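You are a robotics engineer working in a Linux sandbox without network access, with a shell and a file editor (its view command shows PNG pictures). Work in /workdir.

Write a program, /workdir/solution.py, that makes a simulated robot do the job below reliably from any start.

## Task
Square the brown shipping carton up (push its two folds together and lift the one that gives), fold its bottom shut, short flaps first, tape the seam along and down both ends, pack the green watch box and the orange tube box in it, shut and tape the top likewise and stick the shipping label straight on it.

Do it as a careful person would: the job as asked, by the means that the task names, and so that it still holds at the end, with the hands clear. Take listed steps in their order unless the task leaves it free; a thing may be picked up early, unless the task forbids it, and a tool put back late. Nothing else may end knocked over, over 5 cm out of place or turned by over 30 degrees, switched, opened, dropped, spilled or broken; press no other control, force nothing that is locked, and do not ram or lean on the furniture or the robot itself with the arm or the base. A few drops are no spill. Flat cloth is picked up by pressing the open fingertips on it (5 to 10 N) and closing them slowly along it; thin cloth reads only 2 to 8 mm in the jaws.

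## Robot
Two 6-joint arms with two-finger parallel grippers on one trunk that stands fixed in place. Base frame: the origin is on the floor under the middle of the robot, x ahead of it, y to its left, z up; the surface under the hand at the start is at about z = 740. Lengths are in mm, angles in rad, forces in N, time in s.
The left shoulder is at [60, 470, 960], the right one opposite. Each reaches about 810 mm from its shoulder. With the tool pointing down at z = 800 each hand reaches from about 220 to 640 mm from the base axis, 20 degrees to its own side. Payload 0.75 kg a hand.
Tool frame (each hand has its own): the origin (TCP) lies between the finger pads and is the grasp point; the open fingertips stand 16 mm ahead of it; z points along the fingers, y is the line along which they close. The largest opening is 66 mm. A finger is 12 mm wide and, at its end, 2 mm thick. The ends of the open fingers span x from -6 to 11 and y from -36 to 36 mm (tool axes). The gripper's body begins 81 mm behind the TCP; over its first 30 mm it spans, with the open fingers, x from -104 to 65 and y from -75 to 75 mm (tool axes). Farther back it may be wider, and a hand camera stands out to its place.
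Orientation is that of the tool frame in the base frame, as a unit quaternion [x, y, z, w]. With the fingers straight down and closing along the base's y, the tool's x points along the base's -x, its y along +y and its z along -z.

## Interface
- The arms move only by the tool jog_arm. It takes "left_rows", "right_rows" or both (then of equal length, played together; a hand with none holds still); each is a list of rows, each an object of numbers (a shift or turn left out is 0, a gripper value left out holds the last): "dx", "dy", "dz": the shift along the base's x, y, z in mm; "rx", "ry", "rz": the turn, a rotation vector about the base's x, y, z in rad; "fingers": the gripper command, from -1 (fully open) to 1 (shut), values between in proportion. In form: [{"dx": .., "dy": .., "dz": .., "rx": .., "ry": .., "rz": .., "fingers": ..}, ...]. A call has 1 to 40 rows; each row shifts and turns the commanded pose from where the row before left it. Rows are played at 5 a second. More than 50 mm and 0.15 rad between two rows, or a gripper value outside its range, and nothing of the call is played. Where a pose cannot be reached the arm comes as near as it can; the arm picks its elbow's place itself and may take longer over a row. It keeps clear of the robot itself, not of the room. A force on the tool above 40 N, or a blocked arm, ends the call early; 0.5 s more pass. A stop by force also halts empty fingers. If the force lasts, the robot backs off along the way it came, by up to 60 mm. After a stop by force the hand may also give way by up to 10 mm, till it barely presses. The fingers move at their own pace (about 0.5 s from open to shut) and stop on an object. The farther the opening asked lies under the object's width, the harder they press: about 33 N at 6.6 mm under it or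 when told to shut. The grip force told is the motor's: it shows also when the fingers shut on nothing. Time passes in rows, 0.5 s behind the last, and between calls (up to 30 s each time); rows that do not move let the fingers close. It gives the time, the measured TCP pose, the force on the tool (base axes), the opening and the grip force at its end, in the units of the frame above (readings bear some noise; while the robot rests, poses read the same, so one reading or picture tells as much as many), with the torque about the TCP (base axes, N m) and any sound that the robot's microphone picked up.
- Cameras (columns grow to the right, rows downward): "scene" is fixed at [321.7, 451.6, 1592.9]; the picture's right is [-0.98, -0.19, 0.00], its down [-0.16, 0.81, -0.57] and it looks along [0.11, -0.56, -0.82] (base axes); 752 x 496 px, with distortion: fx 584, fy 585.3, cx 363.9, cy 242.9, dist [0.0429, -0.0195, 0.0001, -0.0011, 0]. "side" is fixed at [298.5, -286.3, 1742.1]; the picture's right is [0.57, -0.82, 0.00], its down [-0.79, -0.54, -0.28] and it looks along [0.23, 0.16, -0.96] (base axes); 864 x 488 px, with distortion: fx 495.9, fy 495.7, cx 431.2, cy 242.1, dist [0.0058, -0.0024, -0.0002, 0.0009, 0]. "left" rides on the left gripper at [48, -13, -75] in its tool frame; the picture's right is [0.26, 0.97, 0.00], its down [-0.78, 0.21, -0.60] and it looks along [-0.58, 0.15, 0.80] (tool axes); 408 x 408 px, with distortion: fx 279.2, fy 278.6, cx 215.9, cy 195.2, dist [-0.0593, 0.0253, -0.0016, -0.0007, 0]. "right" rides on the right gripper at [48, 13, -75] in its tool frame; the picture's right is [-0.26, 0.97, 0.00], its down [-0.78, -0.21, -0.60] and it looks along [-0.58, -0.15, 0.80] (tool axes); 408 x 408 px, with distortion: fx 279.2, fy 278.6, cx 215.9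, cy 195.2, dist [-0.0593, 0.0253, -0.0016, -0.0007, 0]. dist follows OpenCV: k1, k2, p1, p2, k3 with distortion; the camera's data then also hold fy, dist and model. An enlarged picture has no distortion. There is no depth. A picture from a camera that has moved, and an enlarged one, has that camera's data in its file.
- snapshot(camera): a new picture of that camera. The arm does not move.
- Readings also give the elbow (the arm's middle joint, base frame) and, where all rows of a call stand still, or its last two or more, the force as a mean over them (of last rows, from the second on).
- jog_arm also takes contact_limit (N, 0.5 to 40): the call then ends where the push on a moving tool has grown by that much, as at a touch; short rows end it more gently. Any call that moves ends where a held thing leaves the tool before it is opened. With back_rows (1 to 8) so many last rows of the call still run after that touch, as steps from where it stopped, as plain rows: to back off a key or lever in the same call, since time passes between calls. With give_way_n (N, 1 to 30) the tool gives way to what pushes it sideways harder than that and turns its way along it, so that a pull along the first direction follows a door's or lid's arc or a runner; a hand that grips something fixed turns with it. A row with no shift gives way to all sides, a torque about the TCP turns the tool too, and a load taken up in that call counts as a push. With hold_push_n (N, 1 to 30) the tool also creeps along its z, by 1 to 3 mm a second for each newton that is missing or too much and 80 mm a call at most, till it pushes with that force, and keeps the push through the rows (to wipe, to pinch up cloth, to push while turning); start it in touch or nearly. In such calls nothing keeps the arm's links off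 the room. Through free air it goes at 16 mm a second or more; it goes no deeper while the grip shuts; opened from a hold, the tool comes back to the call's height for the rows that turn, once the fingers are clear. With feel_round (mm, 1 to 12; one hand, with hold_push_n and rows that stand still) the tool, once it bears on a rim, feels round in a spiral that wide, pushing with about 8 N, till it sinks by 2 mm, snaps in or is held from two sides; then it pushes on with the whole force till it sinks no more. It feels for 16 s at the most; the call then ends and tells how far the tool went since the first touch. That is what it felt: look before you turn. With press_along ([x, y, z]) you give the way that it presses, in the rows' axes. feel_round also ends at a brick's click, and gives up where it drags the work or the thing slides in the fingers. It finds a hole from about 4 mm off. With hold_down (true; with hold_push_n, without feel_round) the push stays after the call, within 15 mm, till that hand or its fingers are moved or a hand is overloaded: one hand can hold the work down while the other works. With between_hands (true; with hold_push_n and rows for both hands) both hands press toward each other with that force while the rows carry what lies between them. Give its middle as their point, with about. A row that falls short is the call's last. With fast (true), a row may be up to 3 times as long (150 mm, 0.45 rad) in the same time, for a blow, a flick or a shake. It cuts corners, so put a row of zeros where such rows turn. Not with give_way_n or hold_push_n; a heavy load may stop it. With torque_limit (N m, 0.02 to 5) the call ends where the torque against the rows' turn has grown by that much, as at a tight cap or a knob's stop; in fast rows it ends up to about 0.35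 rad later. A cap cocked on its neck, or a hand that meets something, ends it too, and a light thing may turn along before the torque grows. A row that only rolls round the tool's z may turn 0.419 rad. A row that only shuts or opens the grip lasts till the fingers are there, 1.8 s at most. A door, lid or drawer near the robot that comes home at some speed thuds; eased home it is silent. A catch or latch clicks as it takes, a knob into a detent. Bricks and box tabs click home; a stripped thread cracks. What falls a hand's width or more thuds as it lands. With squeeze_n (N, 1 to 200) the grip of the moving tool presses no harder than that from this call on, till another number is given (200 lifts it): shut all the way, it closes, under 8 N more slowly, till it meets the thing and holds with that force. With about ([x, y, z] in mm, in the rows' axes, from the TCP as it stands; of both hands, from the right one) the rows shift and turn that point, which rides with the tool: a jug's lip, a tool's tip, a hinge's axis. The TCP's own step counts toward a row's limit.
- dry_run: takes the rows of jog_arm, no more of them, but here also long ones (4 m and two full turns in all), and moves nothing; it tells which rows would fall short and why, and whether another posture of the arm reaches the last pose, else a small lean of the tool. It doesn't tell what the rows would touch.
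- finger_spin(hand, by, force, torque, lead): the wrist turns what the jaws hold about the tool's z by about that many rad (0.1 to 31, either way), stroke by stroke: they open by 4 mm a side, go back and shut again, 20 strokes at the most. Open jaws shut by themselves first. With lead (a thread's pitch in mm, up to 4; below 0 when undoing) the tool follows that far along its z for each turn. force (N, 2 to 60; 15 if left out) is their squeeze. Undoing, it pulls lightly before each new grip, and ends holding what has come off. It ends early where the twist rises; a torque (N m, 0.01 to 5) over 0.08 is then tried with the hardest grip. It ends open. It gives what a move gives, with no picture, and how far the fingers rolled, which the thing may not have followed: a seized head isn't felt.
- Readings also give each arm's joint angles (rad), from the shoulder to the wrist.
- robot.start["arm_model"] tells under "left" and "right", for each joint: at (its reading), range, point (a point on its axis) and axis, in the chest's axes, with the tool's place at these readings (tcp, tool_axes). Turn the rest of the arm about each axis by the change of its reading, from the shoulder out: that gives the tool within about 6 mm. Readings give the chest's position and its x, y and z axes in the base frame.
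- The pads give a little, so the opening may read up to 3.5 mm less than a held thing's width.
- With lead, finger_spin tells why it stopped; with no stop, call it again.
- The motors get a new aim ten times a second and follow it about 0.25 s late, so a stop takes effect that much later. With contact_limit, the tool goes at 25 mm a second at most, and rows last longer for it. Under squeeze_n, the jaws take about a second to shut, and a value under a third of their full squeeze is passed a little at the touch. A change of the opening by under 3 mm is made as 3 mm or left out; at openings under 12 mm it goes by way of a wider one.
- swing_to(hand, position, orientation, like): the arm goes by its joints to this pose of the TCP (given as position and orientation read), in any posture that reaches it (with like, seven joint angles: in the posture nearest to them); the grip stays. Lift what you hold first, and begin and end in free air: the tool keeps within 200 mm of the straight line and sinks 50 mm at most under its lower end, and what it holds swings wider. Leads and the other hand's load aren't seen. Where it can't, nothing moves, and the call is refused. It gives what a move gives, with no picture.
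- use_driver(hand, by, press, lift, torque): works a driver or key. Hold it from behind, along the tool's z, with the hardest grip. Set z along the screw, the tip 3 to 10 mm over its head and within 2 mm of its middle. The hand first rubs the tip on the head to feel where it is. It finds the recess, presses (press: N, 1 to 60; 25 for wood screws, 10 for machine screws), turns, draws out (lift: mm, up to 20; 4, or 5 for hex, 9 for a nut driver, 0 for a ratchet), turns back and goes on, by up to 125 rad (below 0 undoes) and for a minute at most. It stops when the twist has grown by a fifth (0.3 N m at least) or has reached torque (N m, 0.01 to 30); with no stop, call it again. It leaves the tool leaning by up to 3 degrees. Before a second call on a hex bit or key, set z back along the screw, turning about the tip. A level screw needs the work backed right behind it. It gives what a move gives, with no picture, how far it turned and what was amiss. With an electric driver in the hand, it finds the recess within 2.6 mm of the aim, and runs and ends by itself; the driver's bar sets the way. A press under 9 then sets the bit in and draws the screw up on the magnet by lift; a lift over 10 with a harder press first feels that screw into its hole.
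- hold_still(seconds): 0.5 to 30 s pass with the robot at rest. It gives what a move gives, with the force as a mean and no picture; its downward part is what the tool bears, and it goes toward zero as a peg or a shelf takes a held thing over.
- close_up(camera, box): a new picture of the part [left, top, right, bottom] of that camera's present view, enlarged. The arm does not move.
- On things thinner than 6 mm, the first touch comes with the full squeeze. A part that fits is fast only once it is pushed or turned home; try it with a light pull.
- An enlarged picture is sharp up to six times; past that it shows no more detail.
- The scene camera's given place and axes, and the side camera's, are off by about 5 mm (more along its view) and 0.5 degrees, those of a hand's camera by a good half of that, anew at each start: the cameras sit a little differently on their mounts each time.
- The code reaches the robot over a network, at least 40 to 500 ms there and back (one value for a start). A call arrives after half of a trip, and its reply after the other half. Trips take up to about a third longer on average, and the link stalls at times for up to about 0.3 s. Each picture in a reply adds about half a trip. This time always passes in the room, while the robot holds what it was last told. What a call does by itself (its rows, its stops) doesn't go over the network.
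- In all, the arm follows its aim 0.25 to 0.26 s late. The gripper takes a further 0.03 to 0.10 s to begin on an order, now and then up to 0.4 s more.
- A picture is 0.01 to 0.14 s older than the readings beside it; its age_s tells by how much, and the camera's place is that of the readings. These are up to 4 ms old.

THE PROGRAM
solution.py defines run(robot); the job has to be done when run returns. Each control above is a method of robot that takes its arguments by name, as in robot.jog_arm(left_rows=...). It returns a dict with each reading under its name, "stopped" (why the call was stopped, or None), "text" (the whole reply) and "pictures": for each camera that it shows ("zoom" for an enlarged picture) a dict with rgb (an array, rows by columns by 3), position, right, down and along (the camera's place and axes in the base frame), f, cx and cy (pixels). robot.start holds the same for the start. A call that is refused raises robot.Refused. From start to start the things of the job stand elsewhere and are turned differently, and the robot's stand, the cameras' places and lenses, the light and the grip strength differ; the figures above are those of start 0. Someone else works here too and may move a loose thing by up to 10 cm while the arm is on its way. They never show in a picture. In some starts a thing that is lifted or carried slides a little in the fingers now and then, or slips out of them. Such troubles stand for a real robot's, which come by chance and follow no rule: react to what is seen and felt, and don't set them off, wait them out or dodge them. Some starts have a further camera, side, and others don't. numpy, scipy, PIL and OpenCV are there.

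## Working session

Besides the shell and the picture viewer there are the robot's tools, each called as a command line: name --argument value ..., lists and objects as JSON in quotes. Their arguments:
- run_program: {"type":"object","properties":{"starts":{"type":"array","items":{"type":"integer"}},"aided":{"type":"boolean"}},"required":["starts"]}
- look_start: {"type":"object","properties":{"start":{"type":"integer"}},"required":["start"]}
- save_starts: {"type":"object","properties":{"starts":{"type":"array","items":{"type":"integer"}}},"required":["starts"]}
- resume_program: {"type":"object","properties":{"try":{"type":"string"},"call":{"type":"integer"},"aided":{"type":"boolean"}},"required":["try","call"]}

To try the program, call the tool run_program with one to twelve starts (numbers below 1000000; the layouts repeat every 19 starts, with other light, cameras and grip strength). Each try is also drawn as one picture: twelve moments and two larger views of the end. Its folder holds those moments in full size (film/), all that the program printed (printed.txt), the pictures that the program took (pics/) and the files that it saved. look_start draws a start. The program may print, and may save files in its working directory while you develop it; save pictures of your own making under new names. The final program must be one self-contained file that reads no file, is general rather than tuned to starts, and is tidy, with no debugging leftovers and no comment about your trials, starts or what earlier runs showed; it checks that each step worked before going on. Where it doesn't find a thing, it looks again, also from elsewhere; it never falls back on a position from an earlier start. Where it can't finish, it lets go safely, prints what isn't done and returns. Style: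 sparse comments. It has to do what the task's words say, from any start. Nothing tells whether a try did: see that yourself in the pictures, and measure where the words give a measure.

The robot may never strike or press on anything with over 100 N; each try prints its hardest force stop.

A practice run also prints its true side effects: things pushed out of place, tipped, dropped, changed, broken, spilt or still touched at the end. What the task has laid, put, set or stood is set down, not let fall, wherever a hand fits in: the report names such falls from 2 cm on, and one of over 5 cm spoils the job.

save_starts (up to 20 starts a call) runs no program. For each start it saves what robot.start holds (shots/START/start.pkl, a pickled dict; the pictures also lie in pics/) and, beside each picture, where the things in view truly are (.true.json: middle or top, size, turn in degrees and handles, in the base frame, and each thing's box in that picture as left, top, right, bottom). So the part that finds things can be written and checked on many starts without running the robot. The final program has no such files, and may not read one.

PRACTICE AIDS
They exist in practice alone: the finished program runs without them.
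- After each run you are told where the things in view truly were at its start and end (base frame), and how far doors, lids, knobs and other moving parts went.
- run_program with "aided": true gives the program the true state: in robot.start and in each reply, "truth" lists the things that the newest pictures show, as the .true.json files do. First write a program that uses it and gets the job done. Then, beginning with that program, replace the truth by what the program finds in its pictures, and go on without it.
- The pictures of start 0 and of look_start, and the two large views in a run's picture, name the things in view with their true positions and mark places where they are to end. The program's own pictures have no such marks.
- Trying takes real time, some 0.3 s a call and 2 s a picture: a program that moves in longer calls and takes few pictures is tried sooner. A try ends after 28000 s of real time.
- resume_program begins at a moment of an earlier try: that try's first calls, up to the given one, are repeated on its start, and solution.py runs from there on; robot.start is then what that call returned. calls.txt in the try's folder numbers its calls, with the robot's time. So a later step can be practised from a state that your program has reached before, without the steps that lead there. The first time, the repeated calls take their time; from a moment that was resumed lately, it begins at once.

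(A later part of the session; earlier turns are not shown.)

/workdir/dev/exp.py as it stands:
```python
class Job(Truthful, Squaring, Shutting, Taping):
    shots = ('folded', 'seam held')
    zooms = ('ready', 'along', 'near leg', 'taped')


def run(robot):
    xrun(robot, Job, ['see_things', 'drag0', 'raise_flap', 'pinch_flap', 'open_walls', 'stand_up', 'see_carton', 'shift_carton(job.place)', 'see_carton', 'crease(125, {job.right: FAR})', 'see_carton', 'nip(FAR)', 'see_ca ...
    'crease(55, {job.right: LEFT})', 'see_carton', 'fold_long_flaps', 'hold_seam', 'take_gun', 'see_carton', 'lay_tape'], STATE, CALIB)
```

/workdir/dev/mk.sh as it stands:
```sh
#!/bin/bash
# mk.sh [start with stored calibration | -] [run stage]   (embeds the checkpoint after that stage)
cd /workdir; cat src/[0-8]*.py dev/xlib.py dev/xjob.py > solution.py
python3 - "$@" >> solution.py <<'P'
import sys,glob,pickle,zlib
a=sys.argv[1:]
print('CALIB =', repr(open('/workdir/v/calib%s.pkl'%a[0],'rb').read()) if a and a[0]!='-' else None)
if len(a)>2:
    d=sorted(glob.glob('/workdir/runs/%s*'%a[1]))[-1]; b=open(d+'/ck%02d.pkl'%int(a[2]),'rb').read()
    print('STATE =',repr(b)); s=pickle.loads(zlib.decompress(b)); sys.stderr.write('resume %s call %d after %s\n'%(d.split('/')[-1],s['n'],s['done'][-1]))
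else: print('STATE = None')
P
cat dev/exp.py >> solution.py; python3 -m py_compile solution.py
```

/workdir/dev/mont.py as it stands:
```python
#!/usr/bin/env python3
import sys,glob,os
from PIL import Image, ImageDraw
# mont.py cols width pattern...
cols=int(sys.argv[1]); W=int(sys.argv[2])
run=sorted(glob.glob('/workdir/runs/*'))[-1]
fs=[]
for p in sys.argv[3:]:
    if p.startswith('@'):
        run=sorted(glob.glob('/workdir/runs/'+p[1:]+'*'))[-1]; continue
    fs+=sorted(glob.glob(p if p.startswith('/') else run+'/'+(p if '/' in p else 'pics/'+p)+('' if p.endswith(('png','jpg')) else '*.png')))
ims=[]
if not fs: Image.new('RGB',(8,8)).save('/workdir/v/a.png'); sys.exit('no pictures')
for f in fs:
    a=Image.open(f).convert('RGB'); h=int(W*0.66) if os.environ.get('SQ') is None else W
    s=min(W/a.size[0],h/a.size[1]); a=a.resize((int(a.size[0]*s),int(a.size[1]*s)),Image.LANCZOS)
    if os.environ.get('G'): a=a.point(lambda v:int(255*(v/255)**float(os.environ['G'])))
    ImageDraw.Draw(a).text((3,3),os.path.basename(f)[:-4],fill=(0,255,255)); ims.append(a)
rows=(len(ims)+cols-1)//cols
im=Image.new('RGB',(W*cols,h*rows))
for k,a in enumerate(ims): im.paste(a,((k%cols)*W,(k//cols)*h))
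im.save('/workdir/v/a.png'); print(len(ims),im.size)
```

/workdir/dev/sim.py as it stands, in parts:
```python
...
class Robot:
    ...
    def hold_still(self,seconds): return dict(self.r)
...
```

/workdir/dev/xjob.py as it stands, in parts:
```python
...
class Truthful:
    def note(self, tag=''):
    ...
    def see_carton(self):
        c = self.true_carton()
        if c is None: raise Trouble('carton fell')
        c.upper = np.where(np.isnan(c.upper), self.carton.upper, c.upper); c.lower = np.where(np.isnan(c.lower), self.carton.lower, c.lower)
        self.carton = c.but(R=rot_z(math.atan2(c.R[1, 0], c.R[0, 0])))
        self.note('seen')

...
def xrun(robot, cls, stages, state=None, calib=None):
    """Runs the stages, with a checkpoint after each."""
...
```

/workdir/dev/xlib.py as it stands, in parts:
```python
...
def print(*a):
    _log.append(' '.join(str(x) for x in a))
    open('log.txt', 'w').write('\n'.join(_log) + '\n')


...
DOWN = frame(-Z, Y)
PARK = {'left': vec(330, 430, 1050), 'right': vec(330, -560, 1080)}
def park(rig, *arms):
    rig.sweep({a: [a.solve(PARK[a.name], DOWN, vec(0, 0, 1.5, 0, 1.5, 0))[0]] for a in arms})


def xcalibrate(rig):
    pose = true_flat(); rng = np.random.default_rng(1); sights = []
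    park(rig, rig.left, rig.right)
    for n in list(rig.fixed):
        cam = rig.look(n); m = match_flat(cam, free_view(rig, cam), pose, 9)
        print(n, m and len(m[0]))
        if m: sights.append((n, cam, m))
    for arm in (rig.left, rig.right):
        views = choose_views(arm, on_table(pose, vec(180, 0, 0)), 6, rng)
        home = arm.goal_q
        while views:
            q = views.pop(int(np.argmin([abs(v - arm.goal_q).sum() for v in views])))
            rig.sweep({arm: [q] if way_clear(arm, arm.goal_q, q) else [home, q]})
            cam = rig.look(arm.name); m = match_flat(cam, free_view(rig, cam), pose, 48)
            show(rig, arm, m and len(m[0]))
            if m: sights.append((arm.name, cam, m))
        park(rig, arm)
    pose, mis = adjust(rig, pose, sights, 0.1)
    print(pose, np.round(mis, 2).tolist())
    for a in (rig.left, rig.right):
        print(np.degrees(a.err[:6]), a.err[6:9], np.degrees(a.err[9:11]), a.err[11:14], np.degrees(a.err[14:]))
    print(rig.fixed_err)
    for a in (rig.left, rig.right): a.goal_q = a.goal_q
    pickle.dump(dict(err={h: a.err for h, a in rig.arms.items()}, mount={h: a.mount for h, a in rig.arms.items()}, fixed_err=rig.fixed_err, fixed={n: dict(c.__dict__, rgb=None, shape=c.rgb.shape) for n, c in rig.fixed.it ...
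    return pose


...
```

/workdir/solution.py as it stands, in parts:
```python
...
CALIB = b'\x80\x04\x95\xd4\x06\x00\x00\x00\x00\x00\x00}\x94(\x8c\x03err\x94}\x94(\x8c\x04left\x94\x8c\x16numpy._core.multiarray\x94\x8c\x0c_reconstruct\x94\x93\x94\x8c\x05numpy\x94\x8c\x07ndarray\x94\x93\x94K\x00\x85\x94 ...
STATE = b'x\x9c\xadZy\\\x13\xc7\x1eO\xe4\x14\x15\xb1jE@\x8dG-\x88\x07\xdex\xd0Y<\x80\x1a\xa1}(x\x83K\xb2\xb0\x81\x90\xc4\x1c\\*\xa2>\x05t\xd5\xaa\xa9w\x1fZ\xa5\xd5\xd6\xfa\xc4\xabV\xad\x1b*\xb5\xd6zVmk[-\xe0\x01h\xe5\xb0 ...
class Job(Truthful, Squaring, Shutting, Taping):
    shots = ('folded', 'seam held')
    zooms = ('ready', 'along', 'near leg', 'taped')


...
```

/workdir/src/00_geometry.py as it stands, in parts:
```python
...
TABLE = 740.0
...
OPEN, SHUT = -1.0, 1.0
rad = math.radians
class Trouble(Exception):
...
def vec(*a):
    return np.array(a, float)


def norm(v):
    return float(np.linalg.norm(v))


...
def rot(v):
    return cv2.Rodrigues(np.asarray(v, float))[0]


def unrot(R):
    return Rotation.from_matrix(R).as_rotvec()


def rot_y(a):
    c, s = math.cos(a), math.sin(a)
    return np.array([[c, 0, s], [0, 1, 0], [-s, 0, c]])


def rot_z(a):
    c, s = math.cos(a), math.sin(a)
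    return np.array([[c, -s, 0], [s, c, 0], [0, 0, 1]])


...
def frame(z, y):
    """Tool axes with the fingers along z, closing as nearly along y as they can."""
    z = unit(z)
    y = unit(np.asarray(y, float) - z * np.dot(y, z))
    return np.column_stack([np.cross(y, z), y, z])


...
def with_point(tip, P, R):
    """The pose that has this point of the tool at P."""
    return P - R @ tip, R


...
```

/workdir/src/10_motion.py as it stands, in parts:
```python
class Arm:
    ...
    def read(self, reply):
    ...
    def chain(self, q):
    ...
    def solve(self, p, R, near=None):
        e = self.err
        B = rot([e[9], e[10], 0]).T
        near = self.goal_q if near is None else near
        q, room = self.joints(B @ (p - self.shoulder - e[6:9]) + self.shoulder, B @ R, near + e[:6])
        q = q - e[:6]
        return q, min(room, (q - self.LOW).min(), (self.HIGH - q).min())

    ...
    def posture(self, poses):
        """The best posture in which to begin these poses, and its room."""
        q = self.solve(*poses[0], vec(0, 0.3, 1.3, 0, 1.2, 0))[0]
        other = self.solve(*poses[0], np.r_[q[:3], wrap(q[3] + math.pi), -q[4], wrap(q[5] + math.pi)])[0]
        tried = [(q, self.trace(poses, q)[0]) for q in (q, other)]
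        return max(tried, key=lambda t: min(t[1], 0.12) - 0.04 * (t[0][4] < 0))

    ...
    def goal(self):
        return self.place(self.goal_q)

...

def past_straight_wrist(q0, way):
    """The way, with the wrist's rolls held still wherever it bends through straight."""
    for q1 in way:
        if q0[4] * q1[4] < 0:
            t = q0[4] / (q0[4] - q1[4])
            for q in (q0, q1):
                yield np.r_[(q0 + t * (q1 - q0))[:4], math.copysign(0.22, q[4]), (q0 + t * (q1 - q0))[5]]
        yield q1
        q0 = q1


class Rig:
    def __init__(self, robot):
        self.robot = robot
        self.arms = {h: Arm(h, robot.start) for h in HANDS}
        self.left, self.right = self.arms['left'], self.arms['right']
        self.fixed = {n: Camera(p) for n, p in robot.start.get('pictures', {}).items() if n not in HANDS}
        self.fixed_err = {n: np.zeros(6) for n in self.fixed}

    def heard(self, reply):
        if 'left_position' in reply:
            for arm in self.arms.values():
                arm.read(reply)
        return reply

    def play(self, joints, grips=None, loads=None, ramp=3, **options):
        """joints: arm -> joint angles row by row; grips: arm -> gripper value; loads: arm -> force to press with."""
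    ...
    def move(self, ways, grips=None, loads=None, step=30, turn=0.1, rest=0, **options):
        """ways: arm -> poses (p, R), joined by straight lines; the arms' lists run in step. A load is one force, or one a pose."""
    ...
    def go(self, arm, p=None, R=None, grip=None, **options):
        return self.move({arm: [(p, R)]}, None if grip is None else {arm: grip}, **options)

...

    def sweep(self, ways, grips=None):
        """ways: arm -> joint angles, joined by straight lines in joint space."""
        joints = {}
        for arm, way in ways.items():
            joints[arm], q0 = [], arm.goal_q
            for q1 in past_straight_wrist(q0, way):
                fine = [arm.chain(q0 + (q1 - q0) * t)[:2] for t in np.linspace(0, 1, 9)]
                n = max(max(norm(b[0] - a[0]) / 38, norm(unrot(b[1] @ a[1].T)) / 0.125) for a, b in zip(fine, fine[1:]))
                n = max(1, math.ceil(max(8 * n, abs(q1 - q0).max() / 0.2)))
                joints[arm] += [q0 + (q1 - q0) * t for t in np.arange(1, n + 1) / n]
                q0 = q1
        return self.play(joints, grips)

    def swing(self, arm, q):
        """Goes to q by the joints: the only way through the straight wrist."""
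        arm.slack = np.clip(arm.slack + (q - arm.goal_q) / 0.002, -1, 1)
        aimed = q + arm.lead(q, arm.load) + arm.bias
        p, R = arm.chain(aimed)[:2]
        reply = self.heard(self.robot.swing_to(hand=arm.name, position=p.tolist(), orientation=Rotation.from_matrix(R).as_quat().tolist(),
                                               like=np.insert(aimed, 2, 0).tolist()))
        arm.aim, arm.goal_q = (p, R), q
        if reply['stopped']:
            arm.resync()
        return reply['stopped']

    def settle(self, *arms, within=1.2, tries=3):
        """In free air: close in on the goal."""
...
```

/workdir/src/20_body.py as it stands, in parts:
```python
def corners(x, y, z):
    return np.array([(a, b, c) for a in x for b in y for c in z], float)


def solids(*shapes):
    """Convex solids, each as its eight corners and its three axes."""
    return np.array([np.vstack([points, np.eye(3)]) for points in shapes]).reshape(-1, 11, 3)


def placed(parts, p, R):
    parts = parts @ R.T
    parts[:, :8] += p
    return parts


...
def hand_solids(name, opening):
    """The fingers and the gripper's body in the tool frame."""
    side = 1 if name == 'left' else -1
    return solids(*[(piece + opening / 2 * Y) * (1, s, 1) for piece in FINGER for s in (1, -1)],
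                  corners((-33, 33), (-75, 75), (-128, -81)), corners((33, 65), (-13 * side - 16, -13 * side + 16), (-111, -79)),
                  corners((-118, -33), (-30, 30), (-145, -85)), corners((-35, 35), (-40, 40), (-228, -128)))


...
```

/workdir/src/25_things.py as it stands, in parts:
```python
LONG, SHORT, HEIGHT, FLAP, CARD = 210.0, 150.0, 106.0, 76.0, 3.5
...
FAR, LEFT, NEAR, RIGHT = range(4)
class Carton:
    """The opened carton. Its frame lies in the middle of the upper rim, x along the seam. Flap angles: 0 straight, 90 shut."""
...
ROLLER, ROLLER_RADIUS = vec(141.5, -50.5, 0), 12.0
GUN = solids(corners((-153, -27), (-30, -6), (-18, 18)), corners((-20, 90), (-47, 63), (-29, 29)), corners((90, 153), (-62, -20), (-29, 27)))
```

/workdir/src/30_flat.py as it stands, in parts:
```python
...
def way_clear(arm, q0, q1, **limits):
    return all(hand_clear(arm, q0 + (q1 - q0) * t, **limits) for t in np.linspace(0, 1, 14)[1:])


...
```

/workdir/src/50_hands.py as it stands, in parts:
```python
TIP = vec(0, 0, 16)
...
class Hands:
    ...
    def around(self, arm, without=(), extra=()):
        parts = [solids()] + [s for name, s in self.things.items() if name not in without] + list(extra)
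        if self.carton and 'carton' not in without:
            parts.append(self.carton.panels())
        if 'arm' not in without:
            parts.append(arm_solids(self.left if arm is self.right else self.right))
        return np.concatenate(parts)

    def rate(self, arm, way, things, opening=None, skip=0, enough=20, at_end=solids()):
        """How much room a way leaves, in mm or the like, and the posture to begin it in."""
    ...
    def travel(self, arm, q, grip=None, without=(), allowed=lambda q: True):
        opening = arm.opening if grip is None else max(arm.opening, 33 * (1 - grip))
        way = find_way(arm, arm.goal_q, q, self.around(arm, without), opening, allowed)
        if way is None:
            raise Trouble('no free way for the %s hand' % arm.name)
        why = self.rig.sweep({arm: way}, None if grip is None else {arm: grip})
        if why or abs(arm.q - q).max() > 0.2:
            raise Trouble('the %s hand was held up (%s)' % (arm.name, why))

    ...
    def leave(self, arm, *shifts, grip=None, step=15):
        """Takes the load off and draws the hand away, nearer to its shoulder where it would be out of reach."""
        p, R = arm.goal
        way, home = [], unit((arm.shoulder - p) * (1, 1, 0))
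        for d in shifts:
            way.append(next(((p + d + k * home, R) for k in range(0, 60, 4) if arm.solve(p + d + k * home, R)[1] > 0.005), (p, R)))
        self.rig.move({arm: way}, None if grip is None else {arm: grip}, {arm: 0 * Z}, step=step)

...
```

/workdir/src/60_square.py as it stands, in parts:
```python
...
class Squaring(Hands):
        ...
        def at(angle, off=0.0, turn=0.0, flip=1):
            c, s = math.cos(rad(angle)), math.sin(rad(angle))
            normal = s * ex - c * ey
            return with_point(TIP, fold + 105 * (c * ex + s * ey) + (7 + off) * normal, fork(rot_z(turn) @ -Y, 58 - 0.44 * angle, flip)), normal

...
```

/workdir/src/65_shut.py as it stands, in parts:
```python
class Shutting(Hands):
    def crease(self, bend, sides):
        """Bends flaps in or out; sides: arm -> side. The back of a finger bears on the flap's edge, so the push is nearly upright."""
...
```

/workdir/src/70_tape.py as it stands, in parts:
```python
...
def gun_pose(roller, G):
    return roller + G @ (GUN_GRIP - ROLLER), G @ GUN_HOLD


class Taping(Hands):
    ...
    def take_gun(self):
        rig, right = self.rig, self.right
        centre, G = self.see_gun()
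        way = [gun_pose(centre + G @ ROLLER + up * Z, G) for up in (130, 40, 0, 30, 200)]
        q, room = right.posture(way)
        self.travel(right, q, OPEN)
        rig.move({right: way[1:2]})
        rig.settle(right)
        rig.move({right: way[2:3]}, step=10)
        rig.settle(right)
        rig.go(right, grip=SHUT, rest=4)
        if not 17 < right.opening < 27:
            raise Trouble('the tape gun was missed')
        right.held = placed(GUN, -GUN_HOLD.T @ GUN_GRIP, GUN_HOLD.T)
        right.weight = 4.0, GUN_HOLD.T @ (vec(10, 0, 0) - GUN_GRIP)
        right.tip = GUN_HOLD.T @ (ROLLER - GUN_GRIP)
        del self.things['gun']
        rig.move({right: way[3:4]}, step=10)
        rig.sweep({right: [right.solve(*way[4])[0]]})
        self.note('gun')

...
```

```bash
cd /workdir && python3 - <<'P'
import re
s=open('src/10_motion.py').read()
a=s.index('def past_straight_wrist'); b=s.index('class Rig:')
s=s[:a]+s[b:]
a=s.index('    def sweep('); b=s.index('    def swing(')
s=s[:a]+'''    def sweep(self, arm, way, grip=None):
        """way: joint angles, joined by straight lines in joint space."""
        grips, joints, q0 = None if grip is None else {arm: grip}, [], arm.goal_q

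        def towards(a, b):
            fine = [arm.chain(a + (b - a) * t)[:2] for t in np.linspace(0, 1, 9)]
            n = max(max(norm(v[0] - u[0]) / 38, norm(unrot(v[1] @ u[1].T)) / 0.125) for u, v in zip(fine, fine[1:]))
            n = max(1, math.ceil(max(8 * n, abs(b - a).max() / 0.2)))
            return [a + (b - a) * t for t in np.arange(1, n + 1) / n]

        for q1 in way:
            if q0[4] * q1[4] < 0:
                straight = q0 + (q1 - q0) * q0[4] / (q0[4] - q1[4])
                bent = vec(0, 0, 0, 0, math.copysign(0.22, q0[4]), 0)
                why = self.play({arm: joints + towards(q0, straight + bent)}, grips) or self.swing(arm, straight - bent)
                if why:
                    return why
                joints, q0 = [], straight - bent
            joints += towards(q0, q1)
            q0 = q1
        return self.play({arm: joints}, grips)

'''+s[b:]
open('src/10_motion.py','w').write(s)
s=open('src/50_hands.py').read()
s=s.replace("self.rig.sweep({arm: way}, None if grip is None else {arm: grip})","self.rig.sweep(arm, way, grip)")
open('src/50_hands.py','w').write(s)
s=open('src/70_tape.py').read()
s=s.replace("rig.sweep({right: [right.solve(*way[4])[0]]})","rig.sweep(right, [right.solve(*way[4])[0]])")
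s+='''
    def put_gun_back(self):
        rig, left, right = self.rig, self.left, self.right
        centre, G = self.gun
        way = [gun_pose(centre + G @ ROLLER + up * Z, G) for up in (200, 25, 0, 130)]
        self.travel(right, right.posture(way)[0])
        rig.move({right: way[1:2]}, step=20)
        rig.settle(right, within=3)
        right.weight = 0.0, right.weight[1]
        rig.move({right: way[2:3]}, step=5, rest=2)
        self.note('gun down')
        rig.go(right, grip=OPEN, rest=4)
        right.held = solids()
        rig.move({right: way[3:]}, step=20)
        self.things['gun'] = placed(GUN, centre, G)
        self.leave(left, 30 * Z, 70 * Z + 40 * Y)
'''
open('src/70_tape.py','w').write(s)
s=open('dev/xlib.py').read()
s=s.replace("rig.sweep({a: [a.solve(PARK[a.name], DOWN, vec(0, 0, 1.5, 0, 1.5, 0))[0]] for a in arms})","for a in arms: rig.sweep(a, [a.solve(PARK[a.name], DOWN, vec(0, 0, 1.5, 0, 1.5, 0))[0]])")
s=s.replace("rig.sweep({arm: [q] if way_clear(arm, arm.goal_q, q) else [home, q]})","rig.sweep(arm, [q] if way_clear(arm, arm.goal_q, q) else [home, q])")
open('dev/xlib.py','w').write(s)
s=open('src/20_body.py').read()
s=s.replace("corners((-118, -33), (-30, 30), (-145, -85)), corners","corners((-104, -33), (-30, 30), (-111, -85)), corners((-118, -33), (-30, 30), (-145, -111)),\n                  corners")
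open('src/20_body.py','w').write(s)
open('src/75_pack.py','w').write('''

class Packing(Hands):
    def turn_over(self):
        """Both hands press their open fingertips on the long walls and roll the carton end over end."""
        rig, box = self.rig, self.carton
        x, y, yaw = self.place
        upright = Carton(vec(x, y, TABLE + CARD + HEIGHT), rot_z(yaw), 0, (0, 0, 0, 0), (90, 90, 90, 90))
        start, end = box.at(0, 0, -66), upright.at(0, 0, 66 - HEIGHT)
        aloft = (TABLE + 175) * Z
        steps = [(start, 0, 30), (start, 0, 3)] + [((start + t * (end - start)) * (1, 1, 0) + aloft, t, 3) for t in np.linspace(0, 1, 13)]
        steps += [(end + 12 * Z, 1, 3), (end, 1, 3), (end, 1, 30)]
        turn = unrot(upright.R @ box.R.T)

        def roll(side, sense, flip, pitch):
            way = []
            for centre, t, off in steps:
                ex, ey, ez = (rot(t * turn) @ box.R @ rot_y(sense * t * math.pi)).T
                a = rad(pitch) * math.cos(t * math.pi)
                way.append(with_point(TIP, centre + side * (SHORT / 2 + CARD + off) * ey, frame(-side * math.cos(a) * ey - math.sin(a) * ez, flip * ex)))
            return way

        plans = []
        for sense in (1, -1):
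            plan = {}
            for arm, side in ((self.left, 1), (self.right, -1)):
                ways = [roll(side, sense, flip, pitch) for pitch in (42, 34, 50) for flip in (1, -1)]
                plan[arm] = max(((*self.rate(arm, way, self.around(arm, ('carton', 'arm')), 66), way) for way in ways), key=lambda r: r[0])
                print(sense, arm.name, plan[arm][:2])
            plans.append(plan)
        plan = max(plans, key=lambda plan: min(r[0] for r in plan.values()))
        if min(r[0] for r in plan.values()) < 0:
            raise Trouble('no room to turn the carton over')
        for arm, (_, q, _) in plan.items():
            arm.tip = TIP
            self.travel(arm, q, OPEN)
        rig.settle(*plan)

        def part(i, j, squeeze, **options):
            across = (upright if i > 2 else box).R[:, 1]
            return rig.move({arm: r[2][i:j] for arm, r in plan.items()}, loads={self.left: -squeeze * across, self.right: squeeze * across}, **options)

        part(1, 2, 0, step=7)
        part(1, 2, 11, rest=4)
        self.note('squeezed')
        part(2, 3, 11, step=12)
        self.note('lifted')
        part(3, 9, 11)
        self.note('half')
        part(9, -3, 11)
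        self.note('over')
        part(-3, -2, 11, step=15)
        part(-2, -1, 11, step=4, rest=2)
        self.note('down')
        part(-2, -1, 0, rest=3)
        part(-1, None, 0, step=10)
        self.carton = upright
        for arm in plan:
            self.leave(arm, -60 * arm.goal[1][:, 2] + 30 * Z)
        self.note('turned')
''')
s=open('dev/exp.py').read()
s=s.replace("Shutting, Taping)","Shutting, Taping, Packing)").replace("'lay_tape']","'lay_tape',\n    'put_gun_back', 'see_carton', 'turn_over', 'see_carton', 'crease(-80, {job.left: LEFT, job.right: RIGHT})', 'see_carton']")
s=s.replace("shots = ('folded', 'seam held')","shots = ('gun down', 'squeezed', 'half', 'over', 'down', 'fold -75')").replace("zooms = ('ready', 'along', 'near leg', 'taped')","zooms = ()")
open('dev/exp.py','w').write(s)
P
dev/mk.sh - 045 23 && python3 dev/sim.py | cut -c1-200 | tail -60
```

```text
== 24 put_gun_back t=0 calls 198
gun down   t=10 L [12 45  6] [ 0  0 -1] op 21.5 [407 -84 922] yaw -5 tilt 0 skew 2 [90 87 92 90] [0 0 0 1]
== 25 see_carton t=16 calls 207
seen       t=16 L [ 8 84 76] [ 0  0 -1] op 66.0 [407 -84 922] yaw -5 tilt 0 skew 2 [90 87 92 90] [0 0 0 1]
== 26 turn_over t=16 calls 208
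1 left (np.float64(17.101240090965597), array([ 0.64,  0.62,  1.55, -2.02, -0.75, -1.77]))
1 right (20, array([ 0.36,  0.31,  2.12, -1.89, -0.79, -2.21]))
-1 left (np.float64(17.458188232399607), array([0.64, 0.62, 1.55, 1.12, 0.81, 1.37]))
-1 right (20, array([0.36, 0.31, 2.12, 1.26, 0.77, 0.93]))
squeezed   t=27 L [  0  82 -66] [ 0  0 -1] R [  0 -82 -66] [0 0 0] op 66.0 [407 -84 922] yaw -5 tilt 0 skew 2 [90 87 92 90] [0 0 0 1]
lifted     t=29 L [ 0 81 -7] [ 0  0 -1] R [  0 -82  -7] [0 0 0] op 66.0 [407 -84 922] yaw -5 tilt 0 skew 2 [90 87 92 90] [0 0 0 1]
half       t=34 L [-4 81 -7] [ 0  0 -1] R [  3 -82  -7] [0 0 0] op 66.0 [407 -84 922] yaw -5 tilt 0 skew 2 [90 87 92 90] [0 0 0 1]
over       t=39 L [-9 80 -7] [ 0  0 -1] R [  5 -83  -7] [0 0 0] op 66.0 [407 -84 922] yaw -5 tilt 0 skew 2 [90 87 92 90] [0 0 0 1]
down       t=43 L [  -9   80 -113] [ 0  0 -1] R [   5  -83 -112] [0 0 0] op 66.0 [407 -84 922] yaw -5 tilt 0 skew 2 [90 87 92 90] [0 0 0 1]
turned     t=49 L [  0 153  30] [ 0  0 -1] R [   0 -153   30] [0 0 0] op 66.0 [405 -85 850] yaw 0 tilt 0 skew 0 [0 0 0 0] [90 90 90 90]
== 27 see_carton t=49 calls 225
seen       t=49 L [  0 153  30] [ 0  0 -1] R [   0 -153   30] [0 0 0] op 66.0 [405 -85 850] yaw 0 tilt 0 skew 0 [0 0 0 0] [90 90 90 90]
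== 28 crease(-80, {job.left: LEFT, job.right: RIGHT}) t=49 calls 226
  choose left fold room 20.0 (0, -1, 0) [0.79 0.57 1.26 0.69 0.88 0.45]
  choose right fold room 20.0 (0, 1, 0) [ 0.52  0.23  1.82  0.83  0.88 -0.06]
fold 0     t=59 L [ 0 50 71] [ 0  0 -1] R [  0 -50  71] [0 0 0] op 2.2 [405 -85 850] yaw 0 tilt 0 skew 0 [0 0 0 0] [90 90 90 90]
fold -12   t=60 L [ 0 67 69] [ 0  0 -1] R [  0 -67  69] [0 0 0] op 2.2 [405 -85 850] yaw 0 tilt 0 skew 0 [0 0 0 0] [90 90 90 90]
fold -25   t=62 L [ 0 82 64] [ 0  0 -1] R [  0 -82  64] [0 0 0] op 2.2 [405 -85 850] yaw 0 tilt 0 skew 0 [0 0 0 0] [90 90 90 90]
fold -37   t=63 L [ 0 97 55] [ 0  0 -1] R [  0 -97  55] [0 0 0] op 2.2 [405 -85 850] yaw 0 tilt 0 skew 0 [0 0 0 0] [90 90 90 90]
fold -50   t=65 L [  0 109  44] [ 0  0 -1] R [   0 -109   44] [0 0 0] op 2.2 [405 -85 850] yaw 0 tilt 0 skew 0 [0 0 0 0] [90 90 90 90]
fold -62   t=66 L [  0 118  30] [ 0  0 -1] R [   0 -118   30] [0 0 0] op 2.2 [405 -85 850] yaw 0 tilt 0 skew 0 [0 0 0 0] [90 90 90 90]
fold -75   t=68 L [  0 124  15] [ 0  0 -1] R [   0 -124   15] [0 0 0] op 2.2 [405 -85 850] yaw 0 tilt 0 skew 0 [0 0 0 0] [90 90 90 90]
creased    t=73 L [  0  97 125] [ 0  0 -1] R [  0 -97 125] [0 0 0] op 2.2 [405 -85 850] yaw 0 tilt 0 skew 0 [  0 -38   0 -38] [90 90 90 90]
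== 29 see_carton t=73 calls 240
seen       t=73 L [  0  97 125] [ 0  0 -1] R [  0 -97 125] [0 0 0] op 2.2 [405 -85 850] yaw 0 tilt 0 skew 0 [  0 -38   0 -38] [90 90 90 90]resume 045_start0 call 198 after lay_tape
```

resume_program --try "045_start0" --call 198 --aided true

```text
start 0: the program ran to its end; ended at 401 s after 48 calls; force stops 2, the hardest at 43 N; side effects: none; picture: runs/046_start0/film.png
truly, at the start (base frame, mm): brown shipping carton middle [430.0, -148.0, 742.0], turned -90.0 degrees; green watch box middle [455.0, 100.0, 770.0], turned -77.0 degrees; brown shipping carton inside top [383.0, -148.0, 818.0], turned -90.0 degrees; orange tube box middle [483.0, 223.0, 768.0], turned 162.0 degrees; shipping label middle [604.0, 140.0, 815.0], turned -90.0 degrees; brown shipping carton left bottom flap middle [343.0, -118.0, 748.0], turned to 0.0 degrees (shut 90.0, open 0.0); brown shipping carton front bottom flap middle [339.0, -148.0, 742.0], turned to 0.0 degrees (shut 90.0, open 0.0); brown shipping carton left wall middle [430.0, -118.0, 748.0], turned to 2.0 degrees (shut 90.0, open 0.0); brown shipping carton back bottom flap middle [340.0, -298.0, 751.0], turned to 0.0 degrees (shut 90.0, open 0.0); order board middle [420.0, 170.0, 744.0], turned -90.0 degrees; brown shipping carton back wall middle [431.0, -298.0, 751.0], turned to 178.0 degrees (shut 90.0, open 0.0); brown shipping carton left top flap middle [517.0, -117.0, 748.0], turned to 0.0 degrees (shut 90.0, open 0.0); brown shipping carton front top flap middle [522.0, -147.0, 742.0], turned to 0.0 degrees (shut 90.0, open 0.0); brown shipping carton back top flap middle [523.0, -297.0, 751.0], turned to 0.0 degrees (shut 90.0, open 0.0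)
truly, at the end (base frame, mm): brown shipping carton middle [439.0, -10.0, 869.0], turned -180.0 degrees; green watch box middle [455.0, 100.0, 770.0], turned -77.0 degrees; brown shipping carton inside top [440.0, -87.0, 916.0], turned -180.0 degrees; orange tube box middle [483.0, 223.0, 768.0], turned 162.0 degrees; shipping label middle [604.0, 140.0, 815.0], turned -90.0 degrees; brown shipping carton back bottom flap middle [444.0, -126.0, 922.0], turned to 90.2 degrees (shut 90.0, open 0.0); brown shipping carton front bottom flap middle [440.0, -49.0, 922.0], turned to 90.3 degrees (shut 90.0, open 0.0); brown shipping carton left bottom flap middle [510.0, -88.0, 918.0], turned to 90.3 degrees (shut 90.0, open 0.0); brown shipping carton right bottom flap middle [373.0, -87.0, 917.0], turned to 91.4 degrees (shut 90.0, open 0.0); brown shipping carton back wall middle [444.0, -164.0, 869.0], turned to 88.8 degrees (shut 90.0, open 0.0); brown shipping carton left wall middle [548.0, -87.0, 869.0], turned to 91.2 degrees (shut 90.0, open 0.0); brown shipping carton right wall middle [335.0, -88.0, 869.0], turned to 91.2 degrees (shut 90.0, open 0.0); brown shipping carton back top flap middle [444.0, -164.0, 778.0], turned to 0.5 degrees (shut 90.0, open 0.0); brown shipping carton front top flap middle [439.0, -10.0, 778.0], turned to -0.5 degrees (shut 90.0, open 0.0); brown shipping carton left top flap middle [548.0, -87.0, 782.0], turned to -0.0 degrees (shut 90.0, open 0.0); brown shipping carton right top flap middle [335.0, -88.0, 782.0], turned to 0.0 degrees (shut 90.0, open 0.0)
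truly, parts that move: brown shipping carton left bottom flap turns from 90 (shut) to 0 (open) degrees: 0 at the start, 0 to 91.2 on the way, 90.3 at the end; brown shipping carton front bottom flap turns from 90 (shut) to 0 (open) degrees: 0 at the start, 0 to 90.4 on the way, 90.3 at the end; brown shipping carton left wall turns from 90 (shut) to 0 (open) degrees: 2 at the start, 2 to 91.2 on the way, 91.2 at the end; brown shipping carton back bottom flap turns from 90 (shut) to 0 (open) degrees: 0 at the start, 0 to 90.4 on the way, 90.2 at the end; brown shipping carton back wall turns from 90 (shut) to 0 (open) degrees: 178 at the start, 88.8 to 178 on the way, 88.8 at the end; brown shipping carton left top flap turns from 90 (shut) to 0 (open) degrees: 0 at the start, 0 to 0 on the way, -0 at the end; brown shipping carton front top flap turns from 90 (shut) to 0 (open) degrees: 0 at the start, -4.5 to 2 on the way, -0.5 at the end; brown shipping carton back top flap turns from 90 (shut) to 0 (open) degrees: 0 at the start, 0 to 4.3 on the way, 0.5 at the end
```

```bash
cd /workdir && dev/lg | cut -c1-200 | tail -60; G=0.7 dev/mont.py 3 620 '*_scene'
```

```text
== 24 put_gun_back t=315 calls 198
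gun down   t=327 L [19 43  2] [ 2 -1 13] op 21.5 [404 -82 922] yaw -5 tilt 0 skew -1 [91 90 92 90] [0 1 0 2]
== 25 see_carton t=333 calls 207
seen       t=333 L [16 81 70] [ 5 -4  0] op 65.9 [404 -82 922] yaw -4 tilt 0 skew -1 [91 90 92 90] [0 2 0 2]
== 26 turn_over t=333 calls 208
1 left (np.float64(16.835890807819855), array([ 0.64,  0.6 ,  1.58, -2.01, -0.73, -1.78]))
1 right (20, array([ 0.37,  0.31,  2.12, -1.89, -0.8 , -2.21]))
-1 left (np.float64(17.458188232399607), array([0.64, 0.6 , 1.58, 1.13, 0.8 , 1.36]))
-1 right (20, array([0.37, 0.31, 2.12, 1.25, 0.77, 0.93]))
squeezed   t=348 L [  6  87 -67] [-3 17  1] R [  2 -85 -68] [ -4 -14   1] op 65.9 [404 -82 922] yaw -4 tilt 0 skew -1 [91 90 92 90] [0 1 0 0]
lifted     t=350 L [  5  87 -14] [ 0 13 -3] R [  1 -85 -10] [ -1 -12  -3] op 65.9 [404 -82 922] yaw -4 tilt 0 skew -1 [91 90 92 90] [0 1 0 0]
half       t=355 L [-12  81  -1] [-4 16 10] R [-10 -79  -5] [ -6 -12   9] op 64.8 [416 -86 922] yaw -5 tilt 0 skew -1 [91 90 92 90] [0 0 0 0]
over       t=360 L [-27  78   3] [4 7 6] R [-37 -80  -8] [ 5 -6 -1] op 65.9 [440 -85 922] yaw 1 tilt 0 skew -1 [91 90 91 90] [ 0 -1  0  1]
  NOTE stopped in row 6 (left hand): the force on the tool passed its limit at 43 N (the readings are from after the stop); the commanded pose is now the measured one
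  NOTE stopped in row 18 (left hand): the force on the tool passed its limit at 40 N (the readings are from after the stop); the commanded pose is now the measured one
down       t=366 L [-26  80   1] [0 1 2] R [-24 -81 -83] [0 0 0] op 65.9 [ 442 -104  922] yaw 1 tilt 0 skew -1 [90 90 91 90] [ 0 -4  0  4]
turned     t=374 L [-35 154 -37] [ 3 -2 -2] R [ -40 -151  -39] [ 2  1 -2] op 65.9 [442 -87 922] yaw 0 tilt 0 skew -1 [90 90 91 90] [0 0 0 0]
== 27 see_carton t=374 calls 228
seen       t=374 L [-35 154 -37] [ 3 -2 -2] R [ -40 -151  -39] [ 2  1 -2] op 65.9 [442 -87 922] yaw 0 tilt 0 skew -1 [90 90 91 90] [0 0 0 0]
== 28 crease(-80, {job.left: LEFT, job.right: RIGHT}) t=374 calls 229
  choose left fold room 20.0 (0, 1, 0) [ 0.75  0.65  0.89  0.59  1.15 -2.53]
  choose right fold room 20.0 (0, 1, 0) [0.47 0.26 1.52 0.71 1.1  0.13]
fold 0     t=386 L [-3 57 60] [0 0 2] R [ -1 -57  52] [0 0 0] op 0.0 [442 -87 922] yaw 0 tilt 0 skew -1 [90 90 91 90] [0 0 0 0]
fold -12   t=387 L [-5 75 41] [ 7 -5  0] R [  0 -73  47] [ 5  3 -1] op 0.0 [442 -87 922] yaw 0 tilt 0 skew -1 [90 90 91 90] [0 0 0 0]
fold -25   t=389 L [-6 89 39] [ 7 -5  0] R [ -2 -89  46] [ 4  1 -1] op 0.0 [442 -87 922] yaw 0 tilt 0 skew -1 [90 90 91 90] [0 0 0 0]
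fold -37   t=390 L [ -5 101  42] [ 6 -4  0] R [   1 -100   46] [5 3 0] op 0.0 [442 -87 922] yaw 0 tilt 0 skew -1 [90 90 91 90] [0 0 0 0]
fold -50   t=392 L [ -3 110  42] [ 5 -3  0] R [   3 -111   39] [6 2 0] op 0.0 [442 -87 922] yaw 0 tilt 0 skew -1 [90 90 91 90] [0 0 0 0]
fold -62   t=393 L [ -4 119  28] [ 5 -4  0] R [   2 -119   28] [3 1 1] op 0.0 [442 -87 922] yaw 0 tilt 0 skew -1 [90 90 91 90] [0 0 0 0]
fold -75   t=395 L [ -4 124  13] [ 2 -1  1] R [   1 -125   15] [0 0 2] op 0.0 [442 -87 922] yaw 0 tilt 0 skew -1 [90 90 91 90] [0 0 0 0]
creased    t=400 L [ -2  96 129] [ 3 -2  0] R [  1 -97 126] [ 0  0 -3] op 0.0 [442 -87 922] yaw 0 tilt 0 skew -1 [90 90 91 90] [0 0 0 0]
== 29 see_carton t=400 calls 245
seen       t=400 L [ -2  96 129] [ 3 -2  0] R [  1 -97 126] [ 0  0 -3] op 0.0 [442 -87 922] yaw 0 tilt 0 skew -1 [90 90 91 90] [0 0 0 0]
9 (1860, 1227)
```

View /workdir/v/a.png

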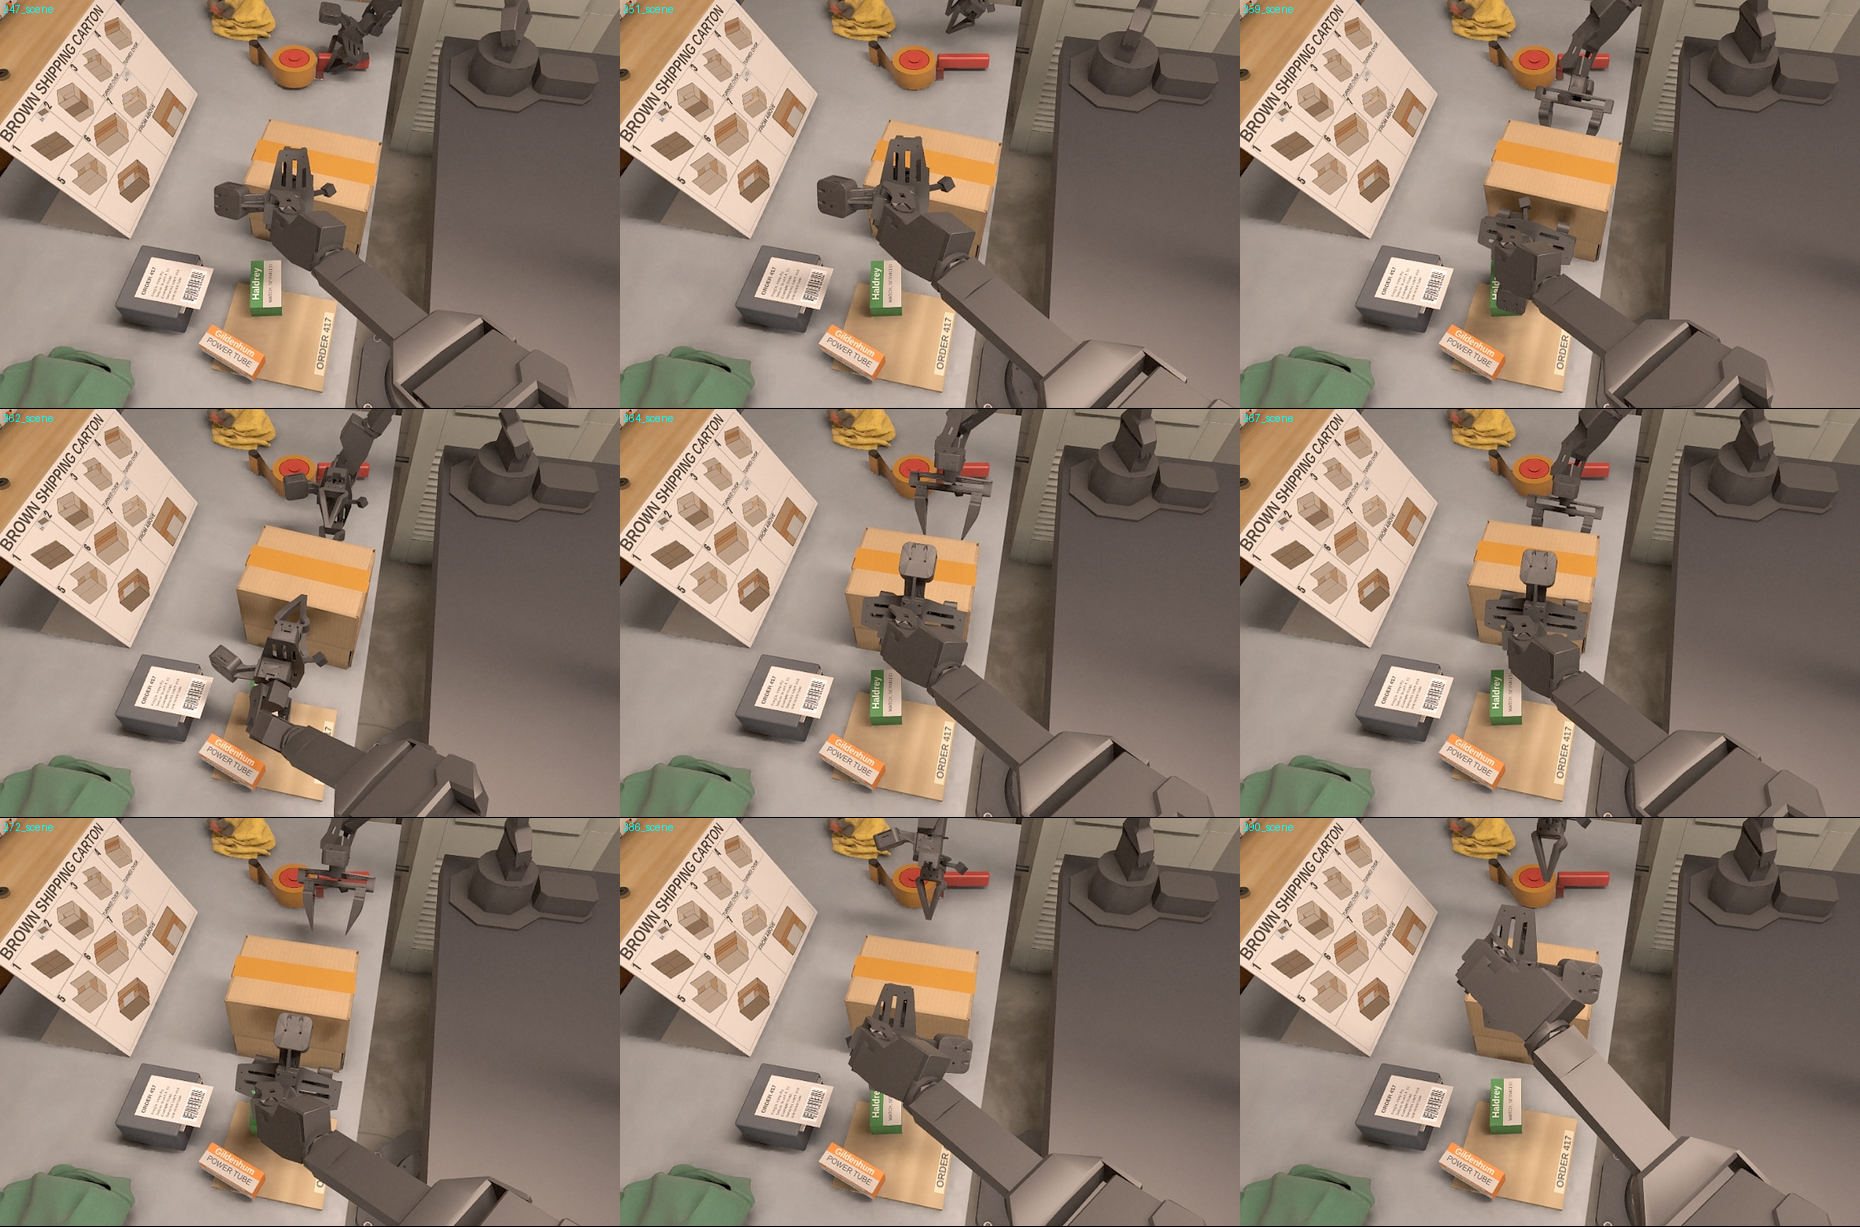

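```bash
cd /workdir && cp dev/exp.py dev/exp_main.py && cat > dev/exp.py <<'P'
class Job(Truthful, Squaring, Shutting, Taping, Packing):
    shots = ()
    zooms = ()

    def test(self, pitch, flip, grip, force, kind=fork):
        rig, box = self.rig, self.carton
        ey = box.R[:, 1]; sides = {self.left: 1, self.right: -1}
        at = lambda off, up: {a: [with_point(TIP, box.at(0, s * (78.5 + off), -60 + up), kind(-s * ey, pitch, flip))] for a, s in sides.items()}
        load = lambda f: {a: -s * f * ey for a, s in sides.items()}
        for a, w in at(30, 0).items():
            a.tip = TIP; self.travel(a, a.posture(w)[0], grip)
        rig.settle(*sides)
        rig.move(at(3, 0), step=7); rig.move(at(3, 0), loads=load(force), rest=4); self.note('squeezed')
        for up in (8, 16, 30):
            rig.move(at(3, up), step=4); self.note('up %d' % up)
        rig.heard(rig.robot.hold_still(seconds=3)); self.note('waited')
        rig.move(at(3, 0), step=5); rig.move(at(3, 0), loads=load(0), rest=2); rig.move(at(30, 0), step=10); self.see_carton()


def run(robot):
    xrun(robot, Job, ['x'] * 26 + ['test(42, 1, OPEN, 11)', 'test(15, 1, OPEN, 11)', 'test(42, 1, SHUT, 11)', 'test(30, 1, SHUT, 11, chisel)', 'test(57, 1, SHUT, 11, chisel)'], STATE, CALIB)
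P
dev/mk.sh - 046 25 && python3 dev/sim.py | cut -c1-200 | tail -5
```

```text
up 8       t=93 L [  0  82 -52] [ 0  0 -1] R [  0 -81 -52] [0 0 0] op 2.2 [404 -82 922] yaw -4 tilt 0 skew -1 [91 90 92 90] [0 2 0 2]
up 16      t=94 L [  0  82 -44] [ 0  0 -1] R [  0 -81 -44] [0 0 0] op 2.2 [404 -82 922] yaw -4 tilt 0 skew -1 [91 90 92 90] [0 2 0 2]
up 30      t=96 L [  0  82 -30] [ 0  0 -1] R [  0 -81 -30] [0 0 0] op 2.2 [404 -82 922] yaw -4 tilt 0 skew -1 [91 90 92 90] [0 2 0 2]
waited     t=96 L [  0  82 -30] [ 0  0 -1] R [  0 -81 -30] [0 0 0] op 2.2 [404 -82 922] yaw -4 tilt 0 skew -1 [91 90 92 90] [0 2 0 2]
seen       t=100 L [  0 109 -60] [ 0  0 -1] R [   0 -108  -60] [0 0 0] op 2.2 [404 -82 922] yaw -4 tilt 0 skew -1 [91 90 92 90] [0 2 0 2]resume 046_start0 call 208 after see_carton
```

resume_program --try "046_start0" --call 208 --aided true

```text
start 0: the program ran to its end; ended at 463 s after 72 calls; force stops 0; side effects: none; picture: runs/047_start0/film.png
truly, at the start (base frame, mm): brown shipping carton middle [430.0, -148.0, 742.0], turned -90.0 degrees; green watch box middle [455.0, 100.0, 770.0], turned -77.0 degrees; brown shipping carton inside top [383.0, -148.0, 818.0], turned -90.0 degrees; orange tube box middle [483.0, 223.0, 768.0], turned 162.0 degrees; shipping label middle [604.0, 140.0, 815.0], turned -90.0 degrees; brown shipping carton left bottom flap middle [343.0, -118.0, 748.0], turned to 0.0 degrees (shut 90.0, open 0.0); brown shipping carton front bottom flap middle [339.0, -148.0, 742.0], turned to 0.0 degrees (shut 90.0, open 0.0); brown shipping carton left wall middle [430.0, -118.0, 748.0], turned to 2.0 degrees (shut 90.0, open 0.0); brown shipping carton back bottom flap middle [340.0, -298.0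, 751.0], turned to 0.0 degrees (shut 90.0, open 0.0); order board middle [420.0, 170.0, 744.0], turned -90.0 degrees; brown shipping carton back wall middle [431.0, -298.0, 751.0], turned to 178.0 degrees (shut 90.0, open 0.0); brown shipping carton left top flap middle [517.0, -117.0, 748.0], turned to 0.0 degrees (shut 90.0, open 0.0); brown shipping carton front top flap middle [522.0, -147.0, 742.0], turned to 0.0 degrees (shut 90.0, open 0.0); brown shipping carton back top flap middle [523.0, -297.0, 751.0], turned to 0.0 degrees (shut 90.0, open 0.0)
truly, at the end (base frame, mm): brown shipping carton middle [409.0, -11.0, 869.0], turned 176.0 degrees; green watch box middle [455.0, 100.0, 770.0], turned -77.0 degrees; brown shipping carton inside top [403.0, -88.0, 916.0], turned 176.0 degrees; orange tube box middle [483.0, 223.0, 768.0], turned 162.0 degrees; shipping label middle [604.0, 140.0, 815.0], turned -90.0 degrees; brown shipping carton back wall middle [401.0, -165.0, 869.0], turned to 88.8 degrees (shut 90.0, open 0.0); brown shipping carton back bottom flap middle [404.0, -127.0, 922.0], turned to 90.1 degrees (shut 90.0, open 0.0); brown shipping carton front bottom flap middle [406.0, -49.0, 922.0], turned to 90.3 degrees (shut 90.0, open 0.0); brown shipping carton front top flap middle [408.0, -12.0, 778.0], turned to 0.9 degrees (shut 90.0, open 0.0); brown shipping carton back top flap middle [401.0, -164.0, 778.0], turned to 0.3 degrees (shut 90.0, open 0.0); brown shipping carton left bottom flap middle [473.0, -94.0, 918.0], turned to 90.1 degrees (shut 90.0, open 0.0); brown shipping carton right bottom flap middle [336.0, -82.0, 917.0], turned to 91.5 degrees (shut 90.0, open 0.0); brown shipping carton left wall middle [511.0, -96.0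, 869.0], turned to 91.2 degrees (shut 90.0, open 0.0); brown shipping carton right wall middle [298.0, -80.0, 869.0], turned to 91.2 degrees (shut 90.0, open 0.0); brown shipping carton left top flap middle [511.0, -96.0, 782.0], turned to -0.0 degrees (shut 90.0, open 0.0); order board middle [420.0, 170.0, 744.0], turned -90.0 degrees
truly, parts that move: brown shipping carton left bottom flap turns from 90 (shut) to 0 (open) degrees: 0 at the start, 0 to 90.9 on the way, 90.1 at the end; brown shipping carton front bottom flap turns from 90 (shut) to 0 (open) degrees: 0 at the start, 0 to 90.4 on the way, 90.3 at the end; brown shipping carton left wall turns from 90 (shut) to 0 (open) degrees: 2 at the start, 2 to 91.2 on the way, 91.2 at the end; brown shipping carton back bottom flap turns from 90 (shut) to 0 (open) degrees: 0 at the start, 0 to 90.3 on the way, 90.1 at the end; brown shipping carton back wall turns from 90 (shut) to 0 (open) degrees: 178 at the start, 88.8 to 178 on the way, 88.8 at the end; brown shipping carton left top flap turns from 90 (shut) to 0 (open) degrees: 0 at the start, 0 to 0 on the way, -0 at the end; brown shipping carton front top flap turns from 90 (shut) to 0 (open) degrees: 0 at the start, 0 to 2 on the way, 0.9 at the end; brown shipping carton back top flap turns from 90 (shut) to 0 (open) degrees: 0 at the start, 0 to 0.3 on the way, 0.3 at the end
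```

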